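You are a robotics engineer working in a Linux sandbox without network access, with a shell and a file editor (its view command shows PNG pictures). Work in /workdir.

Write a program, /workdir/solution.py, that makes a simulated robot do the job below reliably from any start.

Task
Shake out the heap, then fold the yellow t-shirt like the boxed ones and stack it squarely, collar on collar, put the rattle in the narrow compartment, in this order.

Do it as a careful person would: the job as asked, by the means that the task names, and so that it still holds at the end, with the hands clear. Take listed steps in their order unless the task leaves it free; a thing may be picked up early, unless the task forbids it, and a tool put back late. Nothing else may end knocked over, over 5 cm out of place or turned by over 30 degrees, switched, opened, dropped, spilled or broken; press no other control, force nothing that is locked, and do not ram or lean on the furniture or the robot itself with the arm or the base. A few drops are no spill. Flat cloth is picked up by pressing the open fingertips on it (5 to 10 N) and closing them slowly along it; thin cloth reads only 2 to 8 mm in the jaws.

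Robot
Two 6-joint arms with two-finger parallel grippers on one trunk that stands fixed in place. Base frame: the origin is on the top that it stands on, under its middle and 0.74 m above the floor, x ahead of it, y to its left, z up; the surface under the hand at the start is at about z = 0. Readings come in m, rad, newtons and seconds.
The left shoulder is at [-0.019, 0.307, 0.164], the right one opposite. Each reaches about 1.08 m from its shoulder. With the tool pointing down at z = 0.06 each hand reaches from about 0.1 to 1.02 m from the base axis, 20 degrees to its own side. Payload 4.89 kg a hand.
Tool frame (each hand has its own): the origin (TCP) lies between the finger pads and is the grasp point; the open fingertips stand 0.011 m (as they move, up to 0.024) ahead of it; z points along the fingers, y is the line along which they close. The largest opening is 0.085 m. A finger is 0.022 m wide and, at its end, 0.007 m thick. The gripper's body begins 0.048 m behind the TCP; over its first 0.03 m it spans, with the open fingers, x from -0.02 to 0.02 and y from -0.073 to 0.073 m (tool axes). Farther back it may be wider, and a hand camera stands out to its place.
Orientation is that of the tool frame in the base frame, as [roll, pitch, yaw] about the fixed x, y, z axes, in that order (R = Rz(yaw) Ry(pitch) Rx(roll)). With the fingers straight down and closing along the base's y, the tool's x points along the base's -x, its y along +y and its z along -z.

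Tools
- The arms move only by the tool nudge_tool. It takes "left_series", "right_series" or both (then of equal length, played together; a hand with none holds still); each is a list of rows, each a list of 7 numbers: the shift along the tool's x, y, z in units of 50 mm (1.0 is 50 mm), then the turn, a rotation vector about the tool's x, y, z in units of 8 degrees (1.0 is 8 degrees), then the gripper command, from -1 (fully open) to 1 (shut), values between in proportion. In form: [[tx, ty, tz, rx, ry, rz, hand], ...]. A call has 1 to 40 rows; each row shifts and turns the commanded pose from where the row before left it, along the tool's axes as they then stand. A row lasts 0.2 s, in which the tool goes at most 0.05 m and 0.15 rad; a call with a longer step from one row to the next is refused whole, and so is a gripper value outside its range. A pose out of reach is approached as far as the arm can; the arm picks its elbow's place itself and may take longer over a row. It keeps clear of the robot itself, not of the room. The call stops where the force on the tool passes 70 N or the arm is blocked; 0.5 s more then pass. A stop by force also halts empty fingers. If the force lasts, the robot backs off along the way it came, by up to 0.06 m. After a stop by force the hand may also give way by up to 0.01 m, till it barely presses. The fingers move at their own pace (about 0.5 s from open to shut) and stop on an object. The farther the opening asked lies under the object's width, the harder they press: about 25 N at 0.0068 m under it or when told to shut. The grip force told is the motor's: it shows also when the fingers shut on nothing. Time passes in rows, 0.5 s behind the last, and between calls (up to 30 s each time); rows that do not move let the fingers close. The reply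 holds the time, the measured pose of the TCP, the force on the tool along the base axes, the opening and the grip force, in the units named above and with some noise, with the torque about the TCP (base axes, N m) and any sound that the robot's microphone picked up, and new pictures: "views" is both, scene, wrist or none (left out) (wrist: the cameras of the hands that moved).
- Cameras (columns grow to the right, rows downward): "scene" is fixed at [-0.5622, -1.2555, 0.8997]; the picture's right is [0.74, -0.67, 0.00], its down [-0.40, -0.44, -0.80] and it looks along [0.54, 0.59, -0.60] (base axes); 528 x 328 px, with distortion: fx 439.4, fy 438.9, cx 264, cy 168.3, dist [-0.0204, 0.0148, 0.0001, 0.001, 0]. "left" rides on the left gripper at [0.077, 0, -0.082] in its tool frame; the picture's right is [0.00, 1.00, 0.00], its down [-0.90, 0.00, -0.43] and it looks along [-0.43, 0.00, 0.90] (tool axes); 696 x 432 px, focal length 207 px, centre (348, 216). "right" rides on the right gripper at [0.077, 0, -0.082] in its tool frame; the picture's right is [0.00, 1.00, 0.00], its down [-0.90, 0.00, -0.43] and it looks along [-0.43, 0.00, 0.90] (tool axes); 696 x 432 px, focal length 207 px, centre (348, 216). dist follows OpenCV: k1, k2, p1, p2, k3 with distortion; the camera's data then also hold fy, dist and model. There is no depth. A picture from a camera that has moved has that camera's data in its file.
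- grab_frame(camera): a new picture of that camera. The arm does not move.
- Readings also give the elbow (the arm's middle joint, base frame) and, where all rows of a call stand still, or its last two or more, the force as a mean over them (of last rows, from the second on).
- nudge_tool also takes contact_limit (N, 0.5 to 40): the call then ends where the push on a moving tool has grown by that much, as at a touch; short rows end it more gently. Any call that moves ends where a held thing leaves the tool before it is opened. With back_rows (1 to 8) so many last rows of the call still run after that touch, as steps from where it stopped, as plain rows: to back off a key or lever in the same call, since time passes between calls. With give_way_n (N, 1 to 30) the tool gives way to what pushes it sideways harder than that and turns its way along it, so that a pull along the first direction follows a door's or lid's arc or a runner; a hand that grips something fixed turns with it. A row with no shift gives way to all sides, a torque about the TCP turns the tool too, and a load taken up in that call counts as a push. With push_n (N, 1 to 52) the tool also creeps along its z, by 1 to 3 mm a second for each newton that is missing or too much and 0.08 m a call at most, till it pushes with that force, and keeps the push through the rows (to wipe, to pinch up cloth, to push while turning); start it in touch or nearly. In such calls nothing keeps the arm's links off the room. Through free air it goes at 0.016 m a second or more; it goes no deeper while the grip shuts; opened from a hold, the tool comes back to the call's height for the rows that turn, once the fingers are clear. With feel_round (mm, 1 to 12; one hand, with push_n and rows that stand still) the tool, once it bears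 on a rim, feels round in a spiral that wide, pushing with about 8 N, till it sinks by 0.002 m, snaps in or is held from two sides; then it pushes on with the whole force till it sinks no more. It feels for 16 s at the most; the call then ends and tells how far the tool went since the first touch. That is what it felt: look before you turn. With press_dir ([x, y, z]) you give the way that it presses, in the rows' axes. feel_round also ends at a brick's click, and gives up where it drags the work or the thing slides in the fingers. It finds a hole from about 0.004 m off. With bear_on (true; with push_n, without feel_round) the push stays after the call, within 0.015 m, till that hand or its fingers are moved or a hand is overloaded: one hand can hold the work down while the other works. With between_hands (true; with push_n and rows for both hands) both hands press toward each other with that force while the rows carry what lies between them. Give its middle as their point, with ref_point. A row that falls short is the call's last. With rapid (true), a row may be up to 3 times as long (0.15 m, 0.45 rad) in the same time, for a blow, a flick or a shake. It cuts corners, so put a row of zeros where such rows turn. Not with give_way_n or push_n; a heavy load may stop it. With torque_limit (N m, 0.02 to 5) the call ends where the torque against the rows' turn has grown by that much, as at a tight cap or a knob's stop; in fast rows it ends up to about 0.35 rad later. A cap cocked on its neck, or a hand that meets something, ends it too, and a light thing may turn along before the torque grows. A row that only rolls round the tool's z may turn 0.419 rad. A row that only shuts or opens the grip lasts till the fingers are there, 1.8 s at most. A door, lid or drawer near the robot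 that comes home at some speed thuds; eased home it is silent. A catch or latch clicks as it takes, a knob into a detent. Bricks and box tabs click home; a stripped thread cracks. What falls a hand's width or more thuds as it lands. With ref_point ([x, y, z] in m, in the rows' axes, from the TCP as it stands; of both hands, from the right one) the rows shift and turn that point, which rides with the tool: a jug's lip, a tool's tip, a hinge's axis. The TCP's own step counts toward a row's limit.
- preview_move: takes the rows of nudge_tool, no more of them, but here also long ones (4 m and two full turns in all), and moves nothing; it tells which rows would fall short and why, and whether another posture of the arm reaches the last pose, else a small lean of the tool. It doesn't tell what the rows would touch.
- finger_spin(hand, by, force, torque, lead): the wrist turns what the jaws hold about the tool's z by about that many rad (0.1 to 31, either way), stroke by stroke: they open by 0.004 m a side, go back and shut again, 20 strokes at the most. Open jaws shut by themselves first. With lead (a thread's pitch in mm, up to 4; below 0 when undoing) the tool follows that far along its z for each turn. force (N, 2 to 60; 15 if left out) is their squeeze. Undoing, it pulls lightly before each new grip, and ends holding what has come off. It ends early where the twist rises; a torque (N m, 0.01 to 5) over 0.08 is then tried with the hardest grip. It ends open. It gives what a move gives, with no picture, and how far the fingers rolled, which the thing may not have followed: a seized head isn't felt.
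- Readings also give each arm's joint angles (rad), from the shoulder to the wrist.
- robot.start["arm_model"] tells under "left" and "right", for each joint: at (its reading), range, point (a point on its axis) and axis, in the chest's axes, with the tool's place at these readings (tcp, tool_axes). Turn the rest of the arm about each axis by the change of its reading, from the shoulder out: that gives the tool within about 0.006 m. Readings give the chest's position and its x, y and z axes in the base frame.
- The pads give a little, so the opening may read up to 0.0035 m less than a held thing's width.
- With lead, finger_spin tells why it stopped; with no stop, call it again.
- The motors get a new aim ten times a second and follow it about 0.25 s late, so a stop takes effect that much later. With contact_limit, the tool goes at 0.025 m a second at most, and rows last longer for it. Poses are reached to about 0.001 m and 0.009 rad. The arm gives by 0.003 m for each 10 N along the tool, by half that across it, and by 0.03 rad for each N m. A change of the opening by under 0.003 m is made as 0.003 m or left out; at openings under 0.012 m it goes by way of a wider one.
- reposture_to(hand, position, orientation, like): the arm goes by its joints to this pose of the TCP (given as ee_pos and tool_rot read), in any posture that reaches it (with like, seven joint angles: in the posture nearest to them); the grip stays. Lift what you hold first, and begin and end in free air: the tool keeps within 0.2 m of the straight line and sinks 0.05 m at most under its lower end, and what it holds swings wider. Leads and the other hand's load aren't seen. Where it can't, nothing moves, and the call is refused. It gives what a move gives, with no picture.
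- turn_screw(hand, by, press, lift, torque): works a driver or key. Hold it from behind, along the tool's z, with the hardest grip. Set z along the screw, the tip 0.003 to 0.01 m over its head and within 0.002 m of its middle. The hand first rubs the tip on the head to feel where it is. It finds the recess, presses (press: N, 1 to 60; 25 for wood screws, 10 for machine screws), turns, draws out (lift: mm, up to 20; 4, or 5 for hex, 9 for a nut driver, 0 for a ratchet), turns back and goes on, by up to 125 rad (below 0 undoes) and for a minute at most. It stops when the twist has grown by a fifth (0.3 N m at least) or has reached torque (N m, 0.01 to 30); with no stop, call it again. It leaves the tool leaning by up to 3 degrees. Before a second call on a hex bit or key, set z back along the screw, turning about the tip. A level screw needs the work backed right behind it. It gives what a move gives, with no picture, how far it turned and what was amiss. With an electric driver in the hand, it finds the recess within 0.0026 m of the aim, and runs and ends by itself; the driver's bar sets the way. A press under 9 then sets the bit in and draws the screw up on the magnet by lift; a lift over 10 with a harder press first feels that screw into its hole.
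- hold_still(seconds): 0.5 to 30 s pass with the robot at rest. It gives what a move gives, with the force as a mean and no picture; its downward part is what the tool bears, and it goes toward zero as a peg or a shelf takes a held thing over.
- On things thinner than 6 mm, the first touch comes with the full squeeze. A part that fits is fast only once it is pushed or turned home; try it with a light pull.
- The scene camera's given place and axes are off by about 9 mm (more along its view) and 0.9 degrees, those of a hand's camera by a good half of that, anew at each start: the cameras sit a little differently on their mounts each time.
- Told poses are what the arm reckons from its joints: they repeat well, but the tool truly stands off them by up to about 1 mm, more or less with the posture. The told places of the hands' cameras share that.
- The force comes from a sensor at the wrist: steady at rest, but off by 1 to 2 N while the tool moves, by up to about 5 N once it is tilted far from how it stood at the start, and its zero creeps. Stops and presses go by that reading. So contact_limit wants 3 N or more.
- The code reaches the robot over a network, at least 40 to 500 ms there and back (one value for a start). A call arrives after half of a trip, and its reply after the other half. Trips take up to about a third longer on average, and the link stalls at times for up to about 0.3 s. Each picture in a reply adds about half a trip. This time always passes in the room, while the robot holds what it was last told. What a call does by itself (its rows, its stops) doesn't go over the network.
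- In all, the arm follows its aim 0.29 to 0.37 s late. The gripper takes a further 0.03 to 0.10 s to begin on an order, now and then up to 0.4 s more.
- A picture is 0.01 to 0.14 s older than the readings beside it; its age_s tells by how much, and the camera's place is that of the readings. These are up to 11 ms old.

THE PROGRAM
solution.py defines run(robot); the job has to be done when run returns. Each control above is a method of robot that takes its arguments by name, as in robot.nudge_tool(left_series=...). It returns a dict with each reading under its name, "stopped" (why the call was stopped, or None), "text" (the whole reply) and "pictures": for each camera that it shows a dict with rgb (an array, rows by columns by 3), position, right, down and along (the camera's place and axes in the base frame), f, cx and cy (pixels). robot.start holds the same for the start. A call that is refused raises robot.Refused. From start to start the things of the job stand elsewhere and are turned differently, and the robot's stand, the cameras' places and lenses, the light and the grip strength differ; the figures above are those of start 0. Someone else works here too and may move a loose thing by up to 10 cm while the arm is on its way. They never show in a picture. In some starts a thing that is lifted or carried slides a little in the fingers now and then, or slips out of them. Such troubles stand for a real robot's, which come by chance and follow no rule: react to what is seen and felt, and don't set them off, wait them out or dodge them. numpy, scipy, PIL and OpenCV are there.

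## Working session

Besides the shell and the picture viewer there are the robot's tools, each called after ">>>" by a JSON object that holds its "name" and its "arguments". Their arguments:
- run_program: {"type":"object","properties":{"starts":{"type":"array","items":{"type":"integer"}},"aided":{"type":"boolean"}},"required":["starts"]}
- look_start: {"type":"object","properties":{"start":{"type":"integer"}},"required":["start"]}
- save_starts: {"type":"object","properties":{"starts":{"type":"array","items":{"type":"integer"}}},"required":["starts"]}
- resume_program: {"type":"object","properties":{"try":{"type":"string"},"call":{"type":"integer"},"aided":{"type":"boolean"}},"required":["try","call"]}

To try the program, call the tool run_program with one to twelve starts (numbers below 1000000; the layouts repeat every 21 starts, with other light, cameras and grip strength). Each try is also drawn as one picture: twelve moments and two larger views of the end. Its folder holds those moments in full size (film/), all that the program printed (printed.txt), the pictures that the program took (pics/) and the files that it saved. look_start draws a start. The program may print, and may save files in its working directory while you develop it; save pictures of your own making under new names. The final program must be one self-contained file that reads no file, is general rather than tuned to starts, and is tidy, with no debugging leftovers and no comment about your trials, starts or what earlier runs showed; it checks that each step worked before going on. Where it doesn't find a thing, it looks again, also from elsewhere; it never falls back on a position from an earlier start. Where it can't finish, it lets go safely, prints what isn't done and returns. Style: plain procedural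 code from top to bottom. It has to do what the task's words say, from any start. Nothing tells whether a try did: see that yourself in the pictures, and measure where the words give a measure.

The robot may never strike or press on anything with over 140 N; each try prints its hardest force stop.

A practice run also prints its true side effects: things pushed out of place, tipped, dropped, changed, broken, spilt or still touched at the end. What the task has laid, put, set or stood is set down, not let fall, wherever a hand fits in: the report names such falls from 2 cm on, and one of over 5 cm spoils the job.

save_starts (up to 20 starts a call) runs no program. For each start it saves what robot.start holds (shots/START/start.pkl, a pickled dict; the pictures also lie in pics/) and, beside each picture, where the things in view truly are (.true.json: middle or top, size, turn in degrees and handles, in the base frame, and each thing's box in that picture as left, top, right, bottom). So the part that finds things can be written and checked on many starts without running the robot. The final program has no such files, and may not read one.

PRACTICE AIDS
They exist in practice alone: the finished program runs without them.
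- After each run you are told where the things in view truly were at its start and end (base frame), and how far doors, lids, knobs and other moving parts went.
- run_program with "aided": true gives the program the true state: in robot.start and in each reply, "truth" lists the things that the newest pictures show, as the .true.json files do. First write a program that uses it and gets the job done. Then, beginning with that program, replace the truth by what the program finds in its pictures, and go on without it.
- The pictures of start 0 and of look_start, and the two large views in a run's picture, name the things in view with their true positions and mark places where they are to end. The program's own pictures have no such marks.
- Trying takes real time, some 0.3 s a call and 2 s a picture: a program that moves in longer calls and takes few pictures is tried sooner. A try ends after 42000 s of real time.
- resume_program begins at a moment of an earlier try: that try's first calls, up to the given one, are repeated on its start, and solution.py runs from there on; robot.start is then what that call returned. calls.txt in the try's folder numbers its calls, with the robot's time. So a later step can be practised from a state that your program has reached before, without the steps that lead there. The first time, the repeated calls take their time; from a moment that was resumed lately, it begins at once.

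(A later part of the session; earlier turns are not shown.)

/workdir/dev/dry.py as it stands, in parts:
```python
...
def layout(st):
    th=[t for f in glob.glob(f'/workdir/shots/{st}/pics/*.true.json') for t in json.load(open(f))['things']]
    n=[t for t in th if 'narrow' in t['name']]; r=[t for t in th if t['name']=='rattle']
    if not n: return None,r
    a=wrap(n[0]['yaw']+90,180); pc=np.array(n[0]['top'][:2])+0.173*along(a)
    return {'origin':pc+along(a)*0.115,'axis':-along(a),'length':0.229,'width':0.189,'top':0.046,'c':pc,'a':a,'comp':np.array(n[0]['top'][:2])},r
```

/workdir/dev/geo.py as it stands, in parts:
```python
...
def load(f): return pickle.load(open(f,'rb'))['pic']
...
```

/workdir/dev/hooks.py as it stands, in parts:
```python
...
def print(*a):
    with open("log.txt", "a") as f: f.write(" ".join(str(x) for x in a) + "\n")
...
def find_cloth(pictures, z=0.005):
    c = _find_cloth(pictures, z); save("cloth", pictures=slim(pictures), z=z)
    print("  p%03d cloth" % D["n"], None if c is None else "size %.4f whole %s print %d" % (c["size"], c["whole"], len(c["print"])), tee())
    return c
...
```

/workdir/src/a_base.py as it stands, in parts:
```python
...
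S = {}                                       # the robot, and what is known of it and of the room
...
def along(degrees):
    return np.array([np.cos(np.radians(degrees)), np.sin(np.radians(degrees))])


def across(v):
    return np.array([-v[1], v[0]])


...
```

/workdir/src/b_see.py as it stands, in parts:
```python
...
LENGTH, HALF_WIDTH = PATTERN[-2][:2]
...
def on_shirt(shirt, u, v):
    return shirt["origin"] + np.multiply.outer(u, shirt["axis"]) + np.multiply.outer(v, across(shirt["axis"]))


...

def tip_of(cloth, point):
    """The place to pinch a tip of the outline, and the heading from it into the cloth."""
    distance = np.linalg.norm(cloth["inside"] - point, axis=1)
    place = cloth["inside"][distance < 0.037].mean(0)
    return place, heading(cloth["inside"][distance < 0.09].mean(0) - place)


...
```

View /workdir/v/a.png

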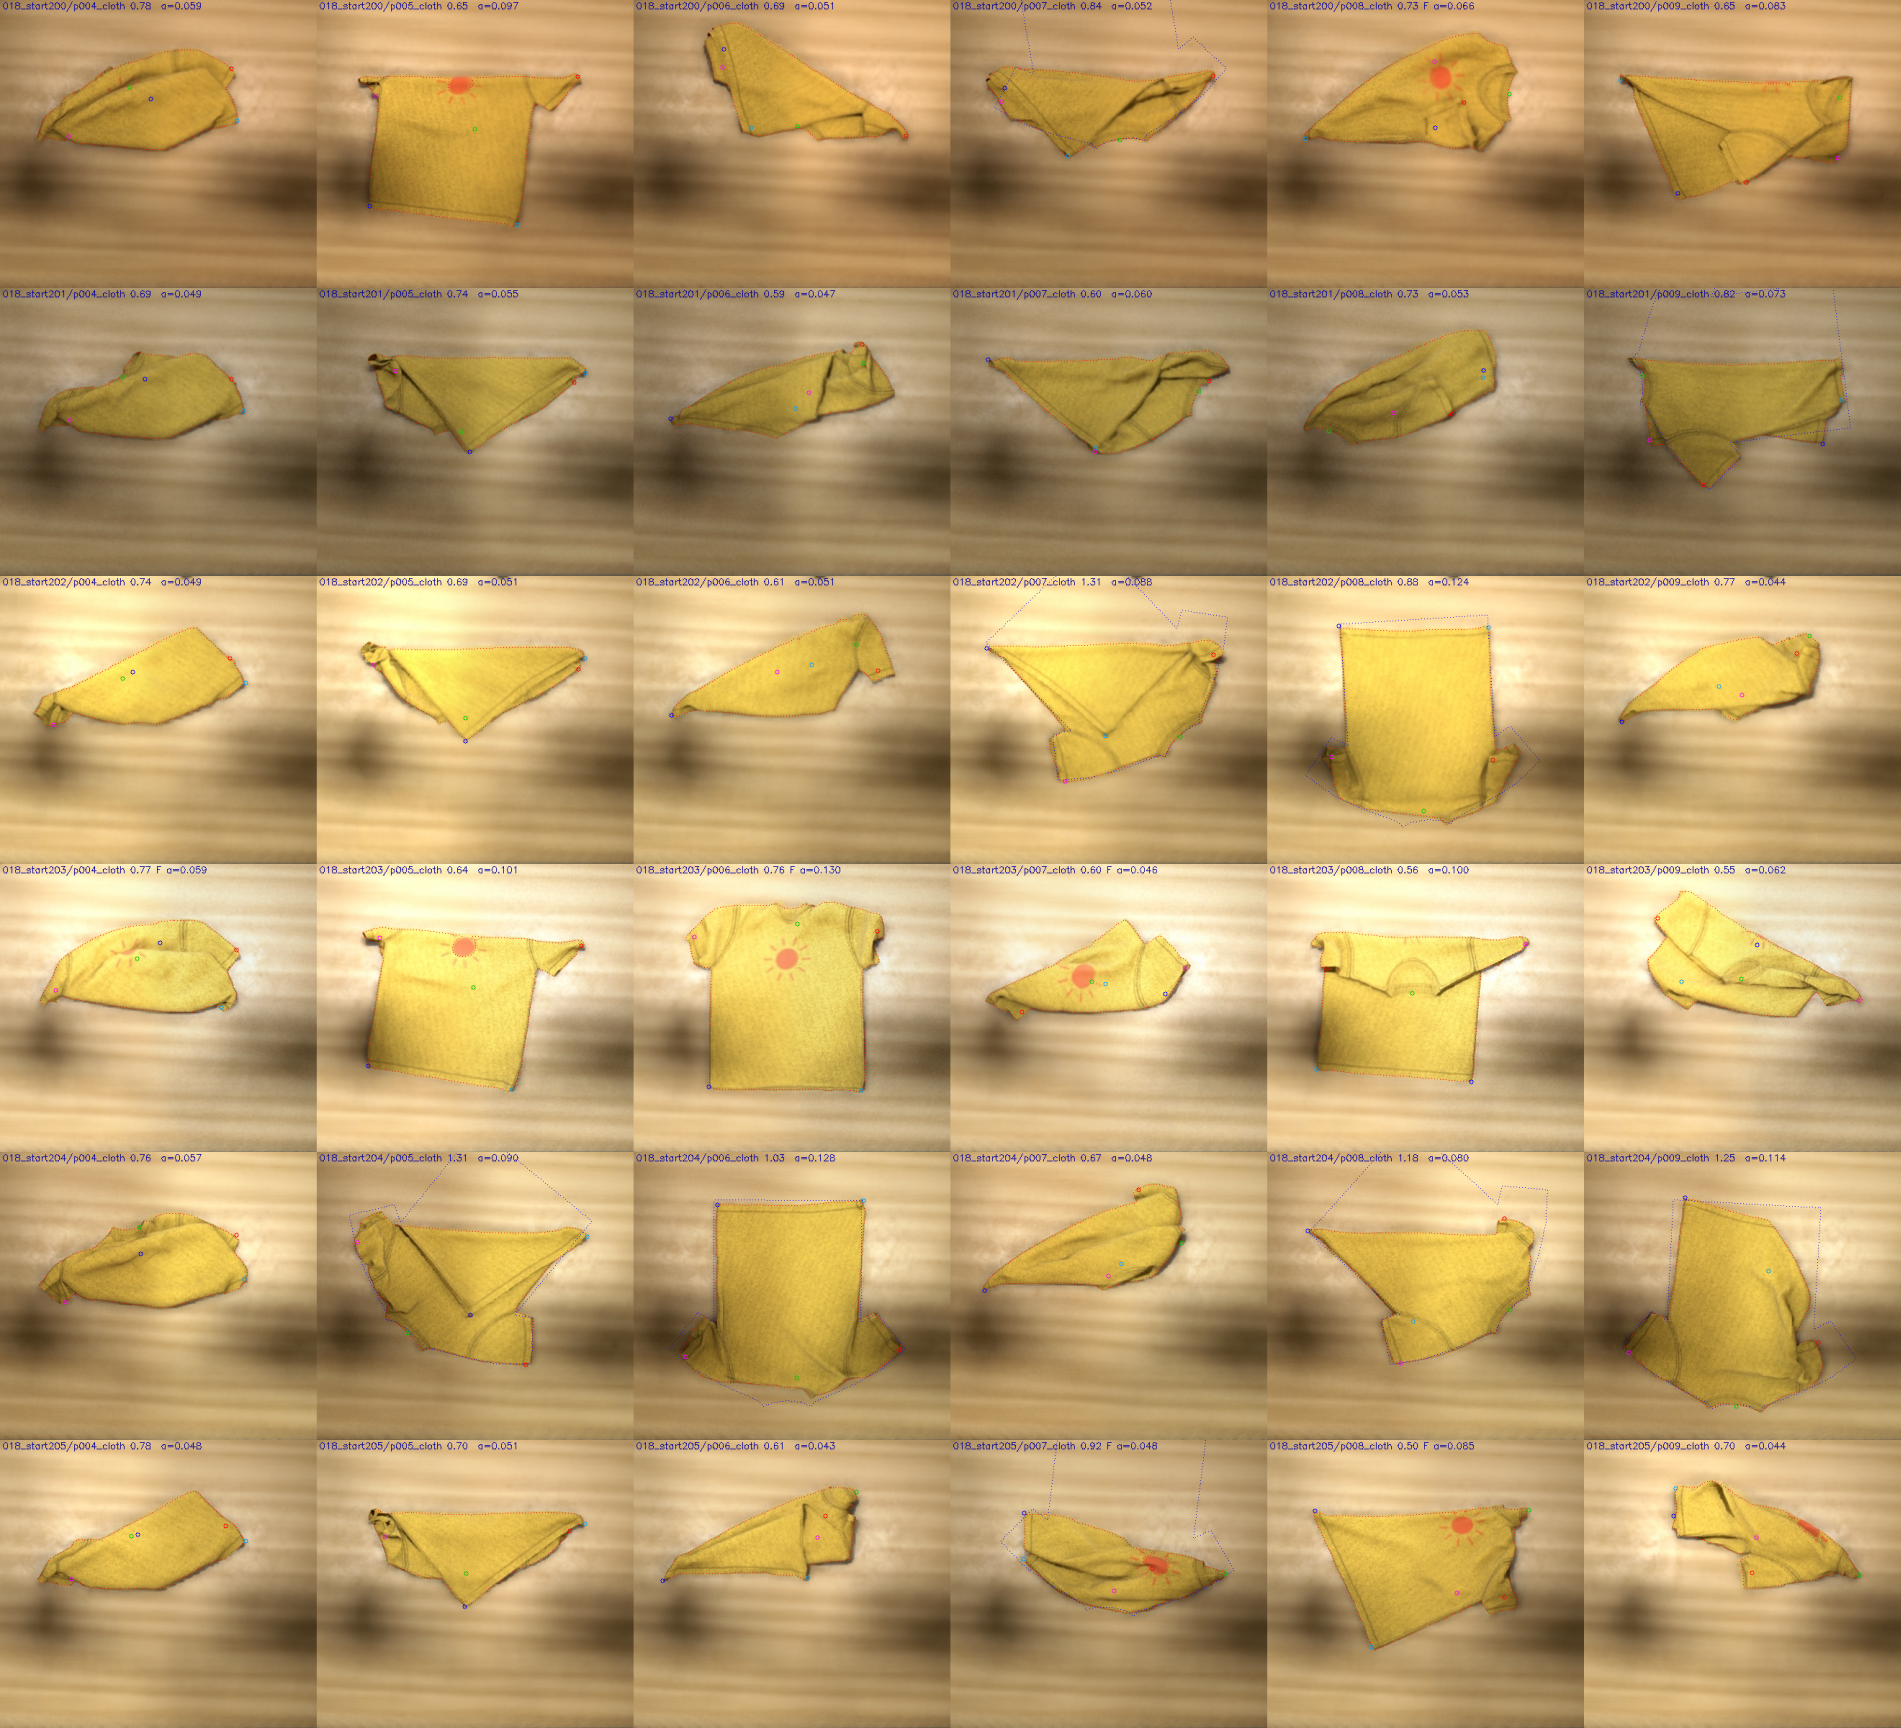

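View /workdir/v/b.png

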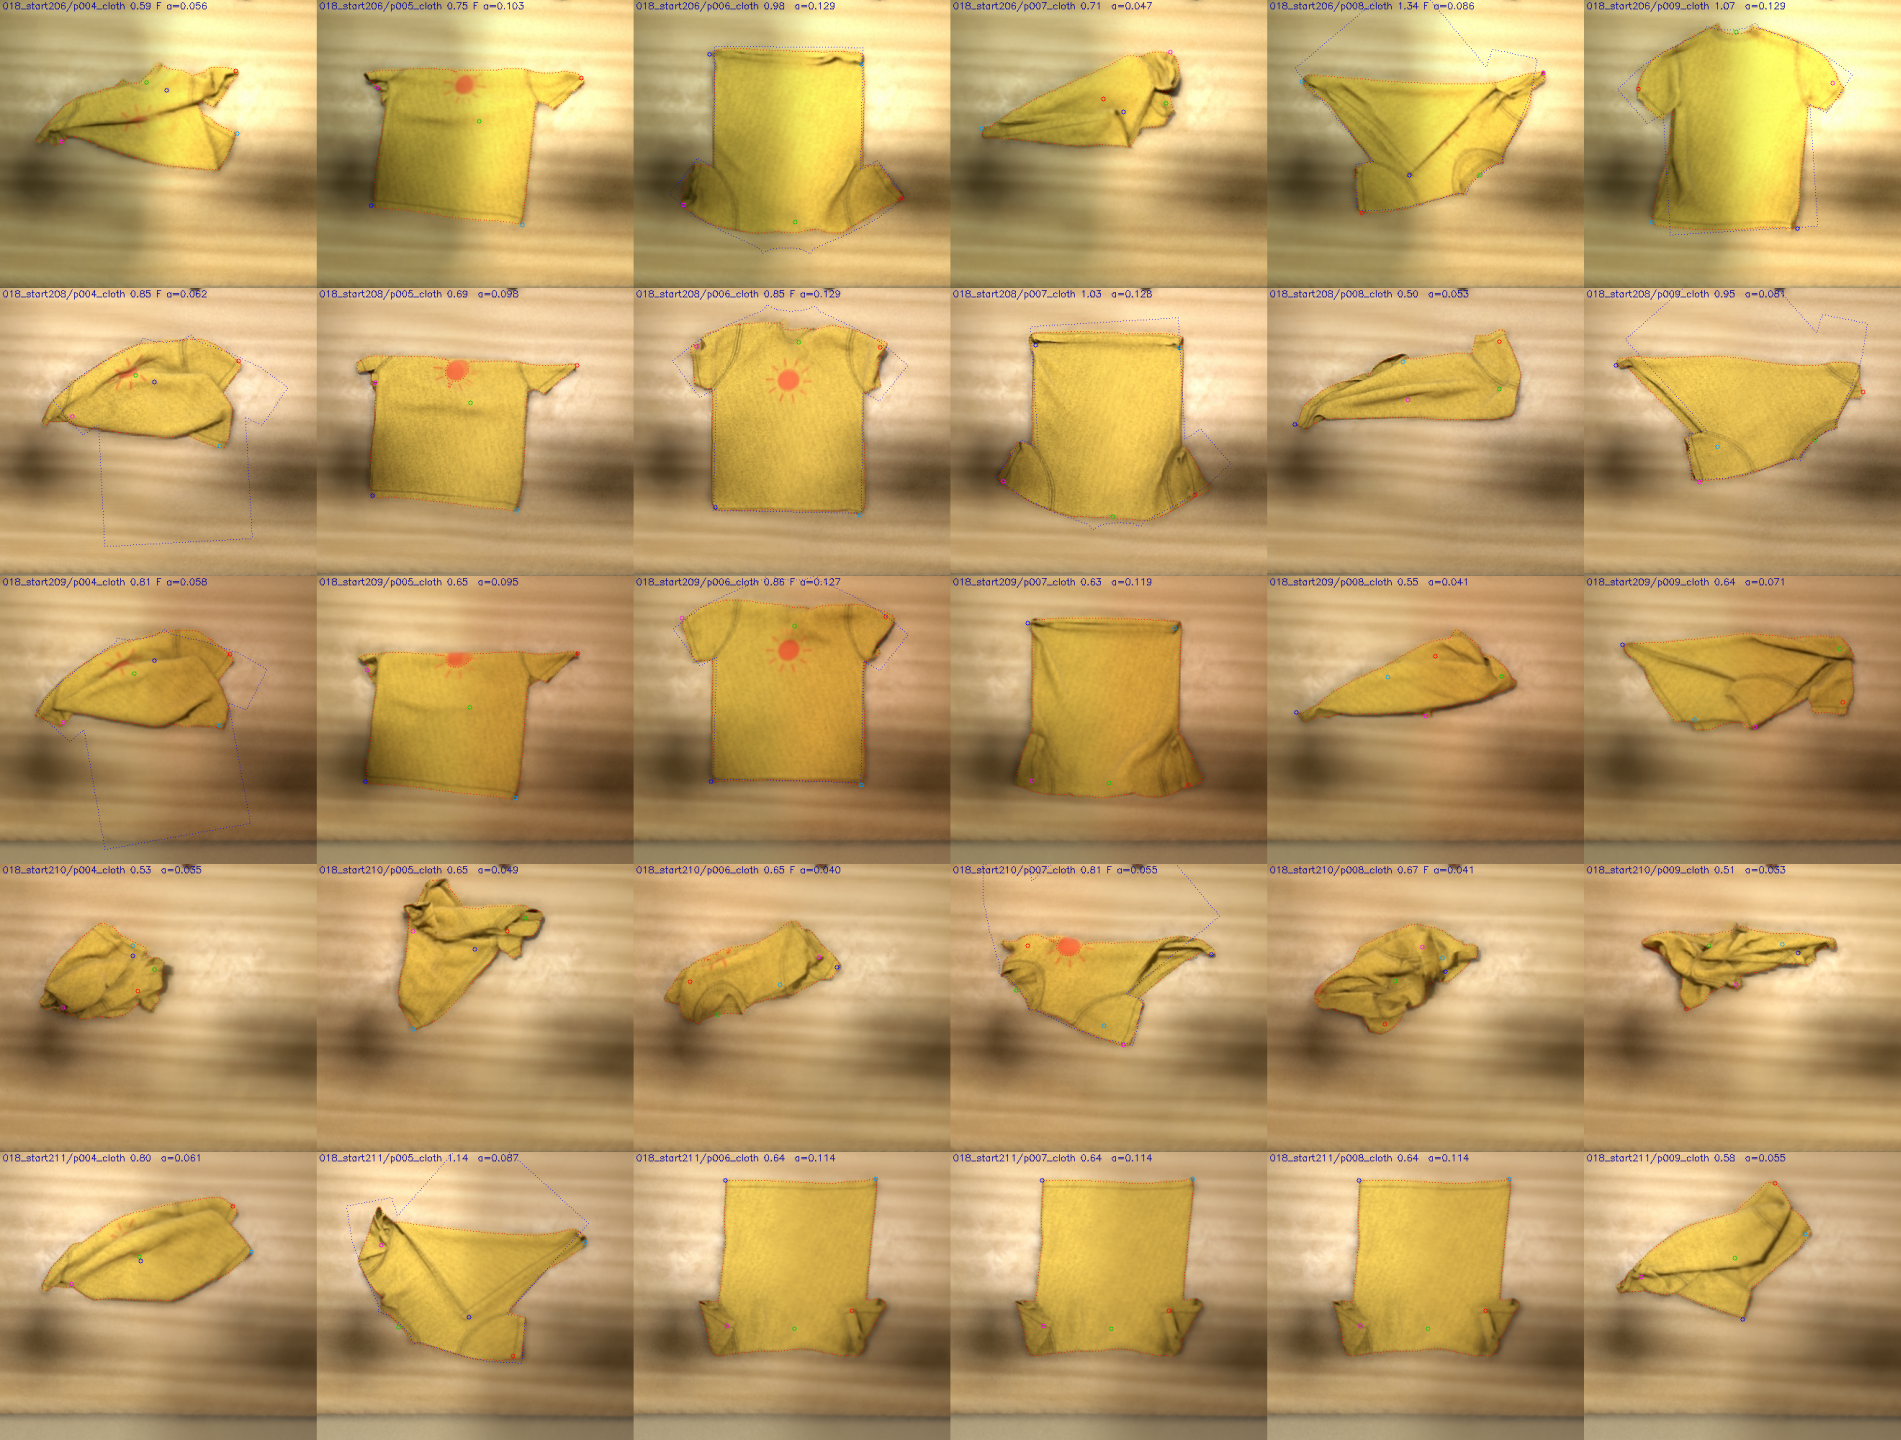

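```bash
cd /workdir; cat > /tmp/cache.py <<'E'
# cache outlines of all saved cloth states
exec(open('/workdir/dev/off.py').read())
C=pickle.load(open('/tmp/cloths.pkl','rb')) if os.path.exists('/tmp/cloths.pkl') and not os.environ.get('FRESH') else {}
for f in sorted(glob.glob('/workdir/runs/*/p*_cloth.pkl')):
    k=f[14:-10]
    if k in C: continue
    d=pickle.load(open(f,'rb')); S['wall']=d['wall']
    try: c=find_cloth(d['pictures'],d['z'])
    except Exception as e: print(k,e); continue
    t=[t for t in d.get('truth') or [] if t['name'].startswith('yellow')]
    if c is not None: C[k]=(c,t[0] if t else None,d['wall'])
pickle.dump(C,open('/tmp/cloths.pkl','wb')); print(len(C))
E
python3 /tmp/cache.py; cp /tmp/cache.py dev/cache.py; python3 - <<'E'
import pickle
C=pickle.load(open('/tmp/cloths.pkl','rb'))
for k,(c,t,w) in C.items():
    if c['size']>0.105 and t: print(k,'%.3f'%c['size'],t['lies_open'],t['top_z'])
E
```

```text
146
008_start2/p007 0.123 0.85 0.028
008_start2/p009 0.126 0.87 0.024
008_start5/p007 0.122 0.84 0.035
011_start2/p004 0.127 0.88 0.028
018_start202/p008 0.124 0.85 0.032
018_start203/p006 0.130 0.87 0.039
018_start204/p006 0.128 0.87 0.027
018_start204/p009 0.114 0.78 0.029
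018_start206/p006 0.129 0.88 0.03
018_start206/p009 0.129 0.89 0.029
018_start207/p006 0.126 0.87 0.029
018_start208/p006 0.129 0.88 0.036
018_start208/p007 0.128 0.86 0.029
018_start209/p006 0.127 0.86 0.039
018_start209/p007 0.119 0.8 0.037
018_start211/p006 0.114 0.78 0.033
018_start211/p007 0.114 0.78 0.033
018_start211/p008 0.114 0.78 0.033
```

```bash
cd /workdir; grep -vE "^  p0|plan room" runs/018_start210/log.txt | cut -c1-200 | sed -n 6,52p; grep -B8 -A8 "lost the" runs/018_start205/log.txt | cut -c1-260; RAW=1 python3 dev/big.py v/a.png 5 1.1 runs/008_start2/p007_cloth.pkl runs/008_start2/p009_cloth.pkl runs/008_start5/p007_cloth.pkl runs/011_start2/p004_cloth.pkl runs/018_start206/p009_cloth.pkl runs/018_start210/p00[3-7]_cloth.pkl
```

```text
  8 move  9 rows t=11.1 dt=3.8 real 9 l [0.42  0.359 0.224] w=0.0853 F=[-0.3, 0.3, -0.2] r [ 0.606 -0.658  0.246] w=0.0853 F=[0.3, -0.1, -0.3] 
HOLD one end | score 0.48 front False col 0.8/0.9 sho 0.3/0.4 sle 0.1/0.0 cuf 0.0/0.0 sid 0.0/0.0 hem 0.0/0.0
 10 move 12 rows t=14.8 dt=3.7 real 30 l [0.42  0.361 0.223] w=0.0853 F=[-0.3, 0.1, -0.1] r [ 0.5   -0.597  0.025] w=0.0467 F=[-0.5, 2.6, 11.0] 
 11 move 34 rows t=22.3 dt=7.5 real 758 r [ 0.349 -0.291  0.484] w=0.0035 F=[0.0, -0.2, -1.0] 
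 12 move  8 rows t=25.4 dt=3.1 real 122 r [ 0.351 -0.289  0.485] w=0.0035 F=[-0.2, 0.2, -0.2] 
 13 move 31 rows t=32.4 dt=7.0 real 338 r [ 0.42  -0.28   0.153] w=0.0348 F=[-0.3, -0.1, 0.1] 
 14 move 13 rows t=35.7 dt=3.3 real 15 l [0.43  0.099 0.315] w=0.0853 F=[-0.1, 0.7, -0.4] r [ 0.431 -0.18   0.314] w=0.0853 F=[0.0, 0.1, 0.0] 
HOLD far ends | score 0.53 front False col 0.8/0.8 sho 1.0/0.0 sle 0.2/0.0 cuf 0.0/0.0 sid 0.0/0.0 hem 0.0/0.0
 17 move 11 rows t=39.3 dt=3.6 real 68 l [ 0.356 -0.036  0.026] w=0.0465 F=[1.5, 2.7, 12.7] r [ 0.422 -0.256  0.026] w=0.0460 F=[-2.6, -0.4, 15.5] 
 18 move 14 rows t=42.9 dt=3.6 real 364 l [0.31  0.077 0.344] w=0.0067 F=[-0.2, -0.1, -1.0] r [ 0.31  -0.158  0.345] w=0.0075 F=[-0.1, 0.3, -0.6] 
 19 move 39 rows t=44.6 dt=1.7 real 130 l [0.311 0.091 0.344] w=0.0067 F=[-0.3, -2.1, -0.5] r [ 0.31  -0.17   0.344] w=0.0075 F=[-0.2, 2.2, -0.3] stopped in row 6 (right hand): the force on the tool c
 20 move  9 rows t=47.2 dt=2.6 real 212 l [0.309 0.083 0.344] w=0.0067 F=[-0.5, 0.1, -0.3] r [ 0.31  -0.162  0.344] w=0.0073 F=[0.1, 0.3, -0.2] 
 21 move 26 rows t=53.1 dt=5.9 real 724 l [0.244 0.083 0.154] w=0.0355 F=[-0.5, 0.5, -0.7] r [ 0.245 -0.162  0.153] w=0.0352 F=[-0.3, -0.1, -0.4] 
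 22 move  8 rows t=55.4 dt=2.3 real 37 l [0.431 0.099 0.314] w=0.0853 F=[-0.7, 0.1, -0.3] r [ 0.43  -0.18   0.314] w=0.0853 F=[0.0, -0.1, -0.7] 
HOLD one end | score 0.65 front False col 0.9/0.4 sho 1.0/0.0 sle 0.9/0.0 cuf 0.2/0.0 sid 0.0/0.0 hem 0.0/0.0
 25 move 17 rows t=60.3 dt=4.9 real 72 l [0.421 0.36  0.224] w=0.0853 F=[-0.3, -0.3, 0.0] r [0.313 0.048 0.025] w=0.0460 F=[-1.9, 0.2, 11.2] 
 26 move 22 rows t=65.6 dt=5.3 real 403 r [ 0.35  -0.289  0.485] w=0.0040 F=[-0.7, 0.2, -0.7] 
 27 move  8 rows t=67.9 dt=2.3 real 121 r [ 0.351 -0.29   0.484] w=0.0040 F=[-0.3, 0.3, -0.3] 
 28 move 31 rows t=75.0 dt=7.1 real 306 r [ 0.419 -0.28   0.154] w=0.0348 F=[-0.2, -0.3, -0.5] 
 29 move 16 rows t=79.0 dt=4.0 real 32 l [0.429 0.1   0.313] w=0.0853 F=[-0.7, 0.4, -0.3] r [ 0.43  -0.18   0.313] w=0.0853 F=[0.1, 0.1, -0.4] 
HOLD far ends | score 0.65 front True col 0.8/0.3 sho 0.3/0.5 sle 0.7/0.0 cuf 0.7/0.0 sid 0.0/0.0 hem 0.0/0.0
 32 move 10 rows t=82.5 dt=3.5 real 51 l [0.35  0.048 0.024] w=0.0460 F=[-0.6, 0.0, 10.1] r [ 0.414 -0.276  0.025] w=0.0455 F=[-1.8, 0.4, 13.1] 
 33 move 14 rows t=86.0 dt=3.5 real 266 l [0.31  0.126 0.344] w=0.0040 F=[-0.4, -0.3, -0.7] r [ 0.31  -0.206  0.344] w=0.0060 F=[-0.4, 0.8, -0.4] 
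 34 move 26 rows t=89.8 dt=3.8 real 228 l [0.31  0.181 0.343] w=0.0040 F=[-0.3, -1.8, -0.7] r [ 0.309 -0.26   0.343] w=0.0060 F=[-0.5, 2.7, -0.4] stopped in row 16 (left hand): the force on the tool c
 35 move  9 rows t=92.3 dt=2.5 real 109 l [0.311 0.172 0.345] w=0.0040 F=[-0.2, -1.1, -0.4] r [ 0.31  -0.253  0.344] w=0.0060 F=[-0.3, 1.3, -0.4] 
 36 move 25 rows t=98.0 dt=5.7 real 215 l [0.299 0.173 0.154] w=0.0348 F=[-0.5, 0.1, -0.8] r [ 0.301 -0.251  0.154] w=0.0352 F=[0.0, 0.2, -0.2] 
 37 move  7 rows t=100.1 dt=2.1 real 9 l [0.431 0.101 0.314] w=0.0853 F=[0.0, 0.5, -0.5] r [ 0.431 -0.18   0.314] w=0.0853 F=[-0.3, 0.5, 0.1] 
HOLD one end | score 0.81 front True col 1.0/0.8 sho 0.9/0.1 sle 0.9/0.0 cuf 0.7/0.0 sid 0.0/0.0 hem 0.0/0.0
 40 move 20 rows t=105.6 dt=5.5 real 69 l [0.421 0.359 0.223] w=0.0853 F=[0.4, 0.1, -0.6] r [ 0.309 -0.151  0.028] w=0.0473 F=[-1.1, -3.9, 18.4] 
 41 move  1 rows t=106.5 dt=0.9 real 57 r [ 0.309 -0.15   0.029] w=0.0460 F=[-0.1, -1.4, 10.8] 
 42 move 34 rows t=114.2 dt=7.7 real 293 r [ 0.35  -0.29   0.485] w=0.0025 F=[0.1, 0.4, -1.0] 
 43 move  8 rows t=116.5 dt=2.3 real 43 r [ 0.35  -0.289  0.484] w=0.0025 F=[0.3, 0.2, -0.2] 
 44 move 31 rows t=123.5 dt=7.0 real 140 r [ 0.42  -0.279  0.154] w=0.0352 F=[0.1, 0.5, -0.3] 
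 45 move 16 rows t=127.4 dt=3.9 real 9 l [0.43  0.098 0.313] w=0.0853 F=[0.1, 0.3, -0.4] r [ 0.431 -0.18   0.313] w=0.0848 F=[0.3, 0.1, -0.2] 
HOLD far ends | score 0.67 front True col 0.8/0.8 sho 0.5/0.9 sle 0.0/0.4 cuf 0.0/0.2 sid 0.0/0.0 hem 0.0/0.0
 48 move 11 rows t=131.7 dt=4.3 real 34 l [0.323 0.058 0.024] w=0.0452 F=[-0.1, 1.5, 5.5] r [ 0.422 -0.241  0.024] w=0.0460 F=[-1.4, 0.3, 9.2] 
 49 move 14 rows t=135.2 dt=3.5 real 83 l [0.31  0.119 0.345] w=0.0047 F=[-0.2, -0.4, -1.4] r [ 0.309 -0.199  0.344] w=0.0040 F=[-0.3, 0.9, -0.7] 
 50 move 28 rows t=138.0 dt=2.8 real 62 l [0.31  0.153 0.343] w=0.0047 F=[0.0, -1.6, -0.8] r [ 0.31  -0.233  0.344] w=0.0040 F=[0.0, 2.3, -0.7] stopped in row 11 (right hand): the force on the tool ch
 51 move  9 rows t=140.6 dt=2.6 real 55 l [0.31  0.144 0.345] w=0.0047 F=[-0.7, -0.7, -0.6] r [ 0.309 -0.225  0.345] w=0.0040 F=[-0.2, 1.3, -0.2] 
 52 move 25 rows t=146.2 dt=5.6 real 153 l [0.3   0.144 0.154] w=0.0355 F=[-0.2, -0.3, -1.0] r [ 0.299 -0.223  0.154] w=0.0355 F=[0.0, 0.3, -0.5] 
 53 move  7 rows t=148.4 dt=2.2 real 6 l [0.431 0.1   0.313] w=0.0853 F=[-0.3, 0.4, -0.4] r [ 0.431 -0.181  0.313] w=0.0853 F=[-0.2, 0.5, -0.3] 
Traceback (most recent call last):
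  File "solution.py", line 1328, in run
    cloth, shirt = shake_out(cloth)
                   ~~~~~~~~~^^^^^^^
  File "solution.py", line 965, in shake_out
    raise Trouble("the shirt would not lie flat")
HOLD far ends | score 0.61 front False col 1.0/0.7 sho 0.2/1.0 sle 0.0/0.6 cuf 0.0/0.0 sid 0.0/0.0 hem 0.0/0.0
  plan room 0.015 cpu 0.0 {'left': array([  0.259,   0.083,  -0.003, -42.48 ,   0.   ,   0.   ,   0.045]), 'right': array([  0.415,  -0.279,  -0.003, 116.093,   0.   ,   0.   ,   0.045])} 0 -1
 32 move 13 rows t=85.2 dt=4.5 real 100 l [0.26  0.082 0.025] w=0.0459 F=[-1.5, 1.0, 13.3] r [ 0.417 -0.279  0.023] w=0.0453 F=[0.4, 0.3, 6.8] 
 33 move 14 rows t=88.9 dt=3.7 real 311 l [0.309 0.16  0.343] w=0.0047 F=[-0.6, -0.4, -0.4] r [ 0.31  -0.239  0.344] w=0.0065 F=[0.2, 0.9, -0.5] 
 34 move 18 rows t=91.1 dt=2.2 real 153 l [0.311 0.179 0.344] w=0.0047 F=[-0.2, -0.2, -0.8] r [ 0.31  -0.26   0.344] w=0.0000 F=[0.4, 0.3, -0.6] stopped in row 7 (right hand): the force on the tool changed by as much as was asked; the commanded pose now l
Trying again: a hand lost the cloth
 35 move 40 rows t=100.5 dt=9.4 real 399 l [0.412 0.108 0.087] w=0.0047 F=[0.1, -0.2, 0.4] r [ 0.42  -0.44   0.223] w=0.0853 F=[0.1, 0.4, 0.4] 
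 36 move 10 rows t=103.4 dt=2.9 real 72 l [0.419 0.2   0.155] w=0.0353 F=[0.2, 0.5, -0.2] r [ 0.419 -0.44   0.224] w=0.0853 F=[-0.2, 0.5, 0.5] 
 37 move 13 rows t=106.8 dt=3.4 real 14 l [0.431 0.099 0.312] w=0.0849 F=[-0.4, 0.6, -0.8] r [ 0.43  -0.18   0.315] w=0.0853 F=[0.1, -0.1, -0.4] 
  p007 cloth size 0.0476 whole True print 105 {'centre': [0.409, -0.001, 0.015], 'corners': [[0.292, -0.209, 0.012], [0.39, -0.209, 0.002], [0.431, 0.205, 0.006], [0.41, 0.212, 0.015]], 'top_z': 0.052, 'own_corners': [[0.292, -0.207, 0.002], [0.387, -0.208, 0.
HOLD far ends | score 0.92 front True col 0.7/0.7 sho 1.0/1.0 sle 0.8/0.5 cuf 0.0/0.3 sid 0.0/0.0 hem 0.0/0.0
  plan room 0.022 cpu 0.0 {'left': array([  0.421,   0.188,  -0.003, -90.392,   0.   ,   0.   ,   0.045]), 'right': array([ 0.311, -0.189, -0.003, 44.197,  0.   ,  0.   ,  0.045])} 0 -1
 40 move 12 rows t=111.7 dt=4.9 real 79 l [0.421 0.188 0.022] w=0.0453 F=[-1.4, 0.7, 3.3] r [ 0.312 -0.189  0.024] w=0.0443 F=[-1.7, -0.7, 11.2] 
 41 move 14 rows t=115.4 dt=3.7 real 186 l [0.309 0.159 0.344] w=0.0053 F=[-0.2, 0.1, -0.8] r [ 0.309 -0.238  0.344] w=0.0040 F=[0.1, 0.8, -0.6] 
```

View /workdir/v/a.png

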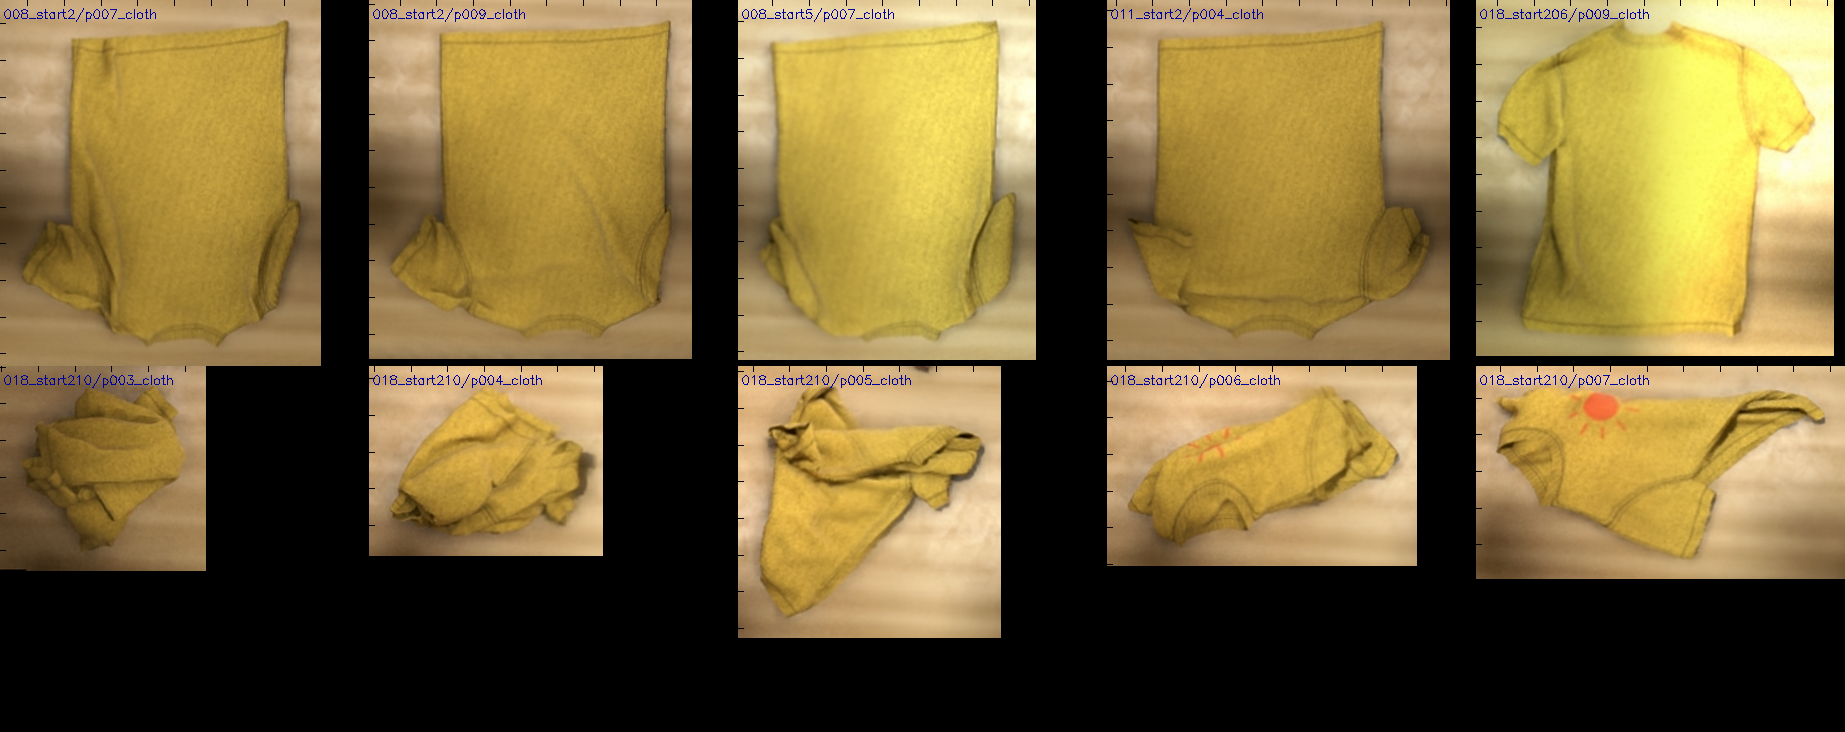

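```bash
cd /workdir; python3 - <<'E'
s=open('src/b_see.py').read()
s=s.replace('''def tip_of(cloth, point):''','''def find_hem(cloth):
    """A straight stretch of the outline between two corners that is as long as the hem, as a shirt's place; or None."""
    rim, best = cloth["outline"], (0.006, None)
    for angle in range(0, 360, 2):
        axis = along(angle)
        depth, v = (rim @ axis).max() - rim @ axis, rim @ across(axis)
        edge, widths = depth < 0.022, [np.ptp(v[np.abs(depth - inside) < 0.004]) for inside in (0.022, 0.05, 0.08)
                                       if inside < depth.max()]
        middle = (v[edge].min() + v[edge].max()) / 2
        line = (np.abs(v - middle) < HALF_WIDTH - 0.03) & (cloth["normals"] @ axis > 0.3) & (depth < 0.06)
        if len(widths) < 3 or line.sum() < 70 or not 0.275 < widths[0] < 0.325 or not 0.235 < min(widths) <= max(widths) < 0.335:
            continue
        if np.std(depth[line]) < best[0]:
            end = np.median(rim[line] @ axis)
            best = (np.std(depth[line]), {"origin": (end - LENGTH) * axis + middle * across(axis), "axis": axis})
    return best[1] if cloth["size"] > 0.066 else None


def tip_of(cloth, point):''')
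open('src/b_see.py','w').write(s)
E
cat > /tmp/t8.py <<'E'
exec(open('/workdir/dev/off.py').read())
C=pickle.load(open('/tmp/cloths.pkl','rb'))
from scipy.spatial import cKDTree
for k,(c,t,w) in C.items():
    if not t: continue
    h=find_hem(c); a,b=np.array(t['own_corners'])[:2,:2]; tree=cKDTree(c['outline'])
    vis=np.linalg.norm(a-b)>0.26 and tree.query(np.linspace(a,b,12))[0].max()<0.03
    if h:
        m=on_shirt(h,LENGTH,0.0); e=np.linalg.norm(m-(a+b)/2); print(k,'%.3f'%c['size'],'FOUND err %.3f'%e,'' if e<0.03 else 'WRONG',vis)
    elif vis: print(k,'%.3f'%c['size'],'   missed %.3f'%np.linalg.norm(a-b))
E
python3 /tmp/t8.py; python3 - <<'E'
exec(open('/workdir/dev/dry.py').read())
print([ (st,layout(st)[1][0]['centre'][:2],layout(st)[1][0]['yaw']) for st in range(20) if layout(st)[1]])
E
```

```text
008_start0/p005 0.089 FOUND err 0.005  True
008_start2/p007 0.123 FOUND err 0.005  True
008_start2/p009 0.126 FOUND err 0.005  True
008_start4/p007 0.087 FOUND err 0.030 WRONG True
008_start5/p007 0.122 FOUND err 0.003  True
008_start5/p009 0.098 FOUND err 0.004  True
011_start2/p004 0.127 FOUND err 0.004  True
018_start200/p005 0.097 FOUND err 0.003  True
018_start200/p009 0.083 FOUND err 0.004  True
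018_start201/p005 0.055    missed 0.292
018_start201/p007 0.060    missed 0.289
018_start202/p005 0.051    missed 0.303
018_start202/p008 0.124 FOUND err 0.007  True
018_start203/p005 0.101 FOUND err 0.002  True
018_start203/p006 0.130 FOUND err 0.005  True
018_start203/p008 0.100 FOUND err 0.023  True
018_start204/p006 0.128 FOUND err 0.004  True
018_start205/p005 0.051    missed 0.304
018_start205/p006 0.043    missed 0.303
018_start205/p008 0.085 FOUND err 0.007  True
018_start206/p005 0.103 FOUND err 0.001  True
018_start206/p006 0.129 FOUND err 0.019  True
018_start206/p009 0.129 FOUND err 0.007  True
018_start207/p006 0.126 FOUND err 0.006  True
018_start208/p005 0.098 FOUND err 0.003  True
018_start208/p006 0.129 FOUND err 0.002  True
018_start208/p007 0.128 FOUND err 0.030 WRONG False
018_start209/p005 0.095 FOUND err 0.002  True
018_start209/p006 0.127 FOUND err 0.007  True
018_start209/p007 0.119 FOUND err 0.018  True
018_start211/p006 0.114 FOUND err 0.005  True
018_start211/p007 0.114 FOUND err 0.005  True
018_start211/p008 0.114 FOUND err 0.005  True
[(0, [0.109, -0.004], -118.0), (1, [0.03, 0.112], -144.0), (2, [0.047, 0.137], -155.0), (3, [0.102, 0.063], -127.0), (4, [0.108, -0.035], -104.0), (5, [0.059, 0.137], -73.0), (6, [0.006, -0.093], 16.0), (8, [0.073, 0.144], -3.0), (9, [0.065, 0.129], -1.0), (11, [0.045, 0.112], 24.0), (12, [0.083, -0.029], -88.0), (13, [0.107, 0.057], -63.0), (14, [0.105, 0.062], -84.0), (15, [0.05, 0.136], -124.0), (16, [0.105, -0.037], 77.0), (17, [0.096, 0.118], 56.0), (18, [0.103, 0.037], -86.0), (19, [0.104, 0.077], 118.0)]
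```

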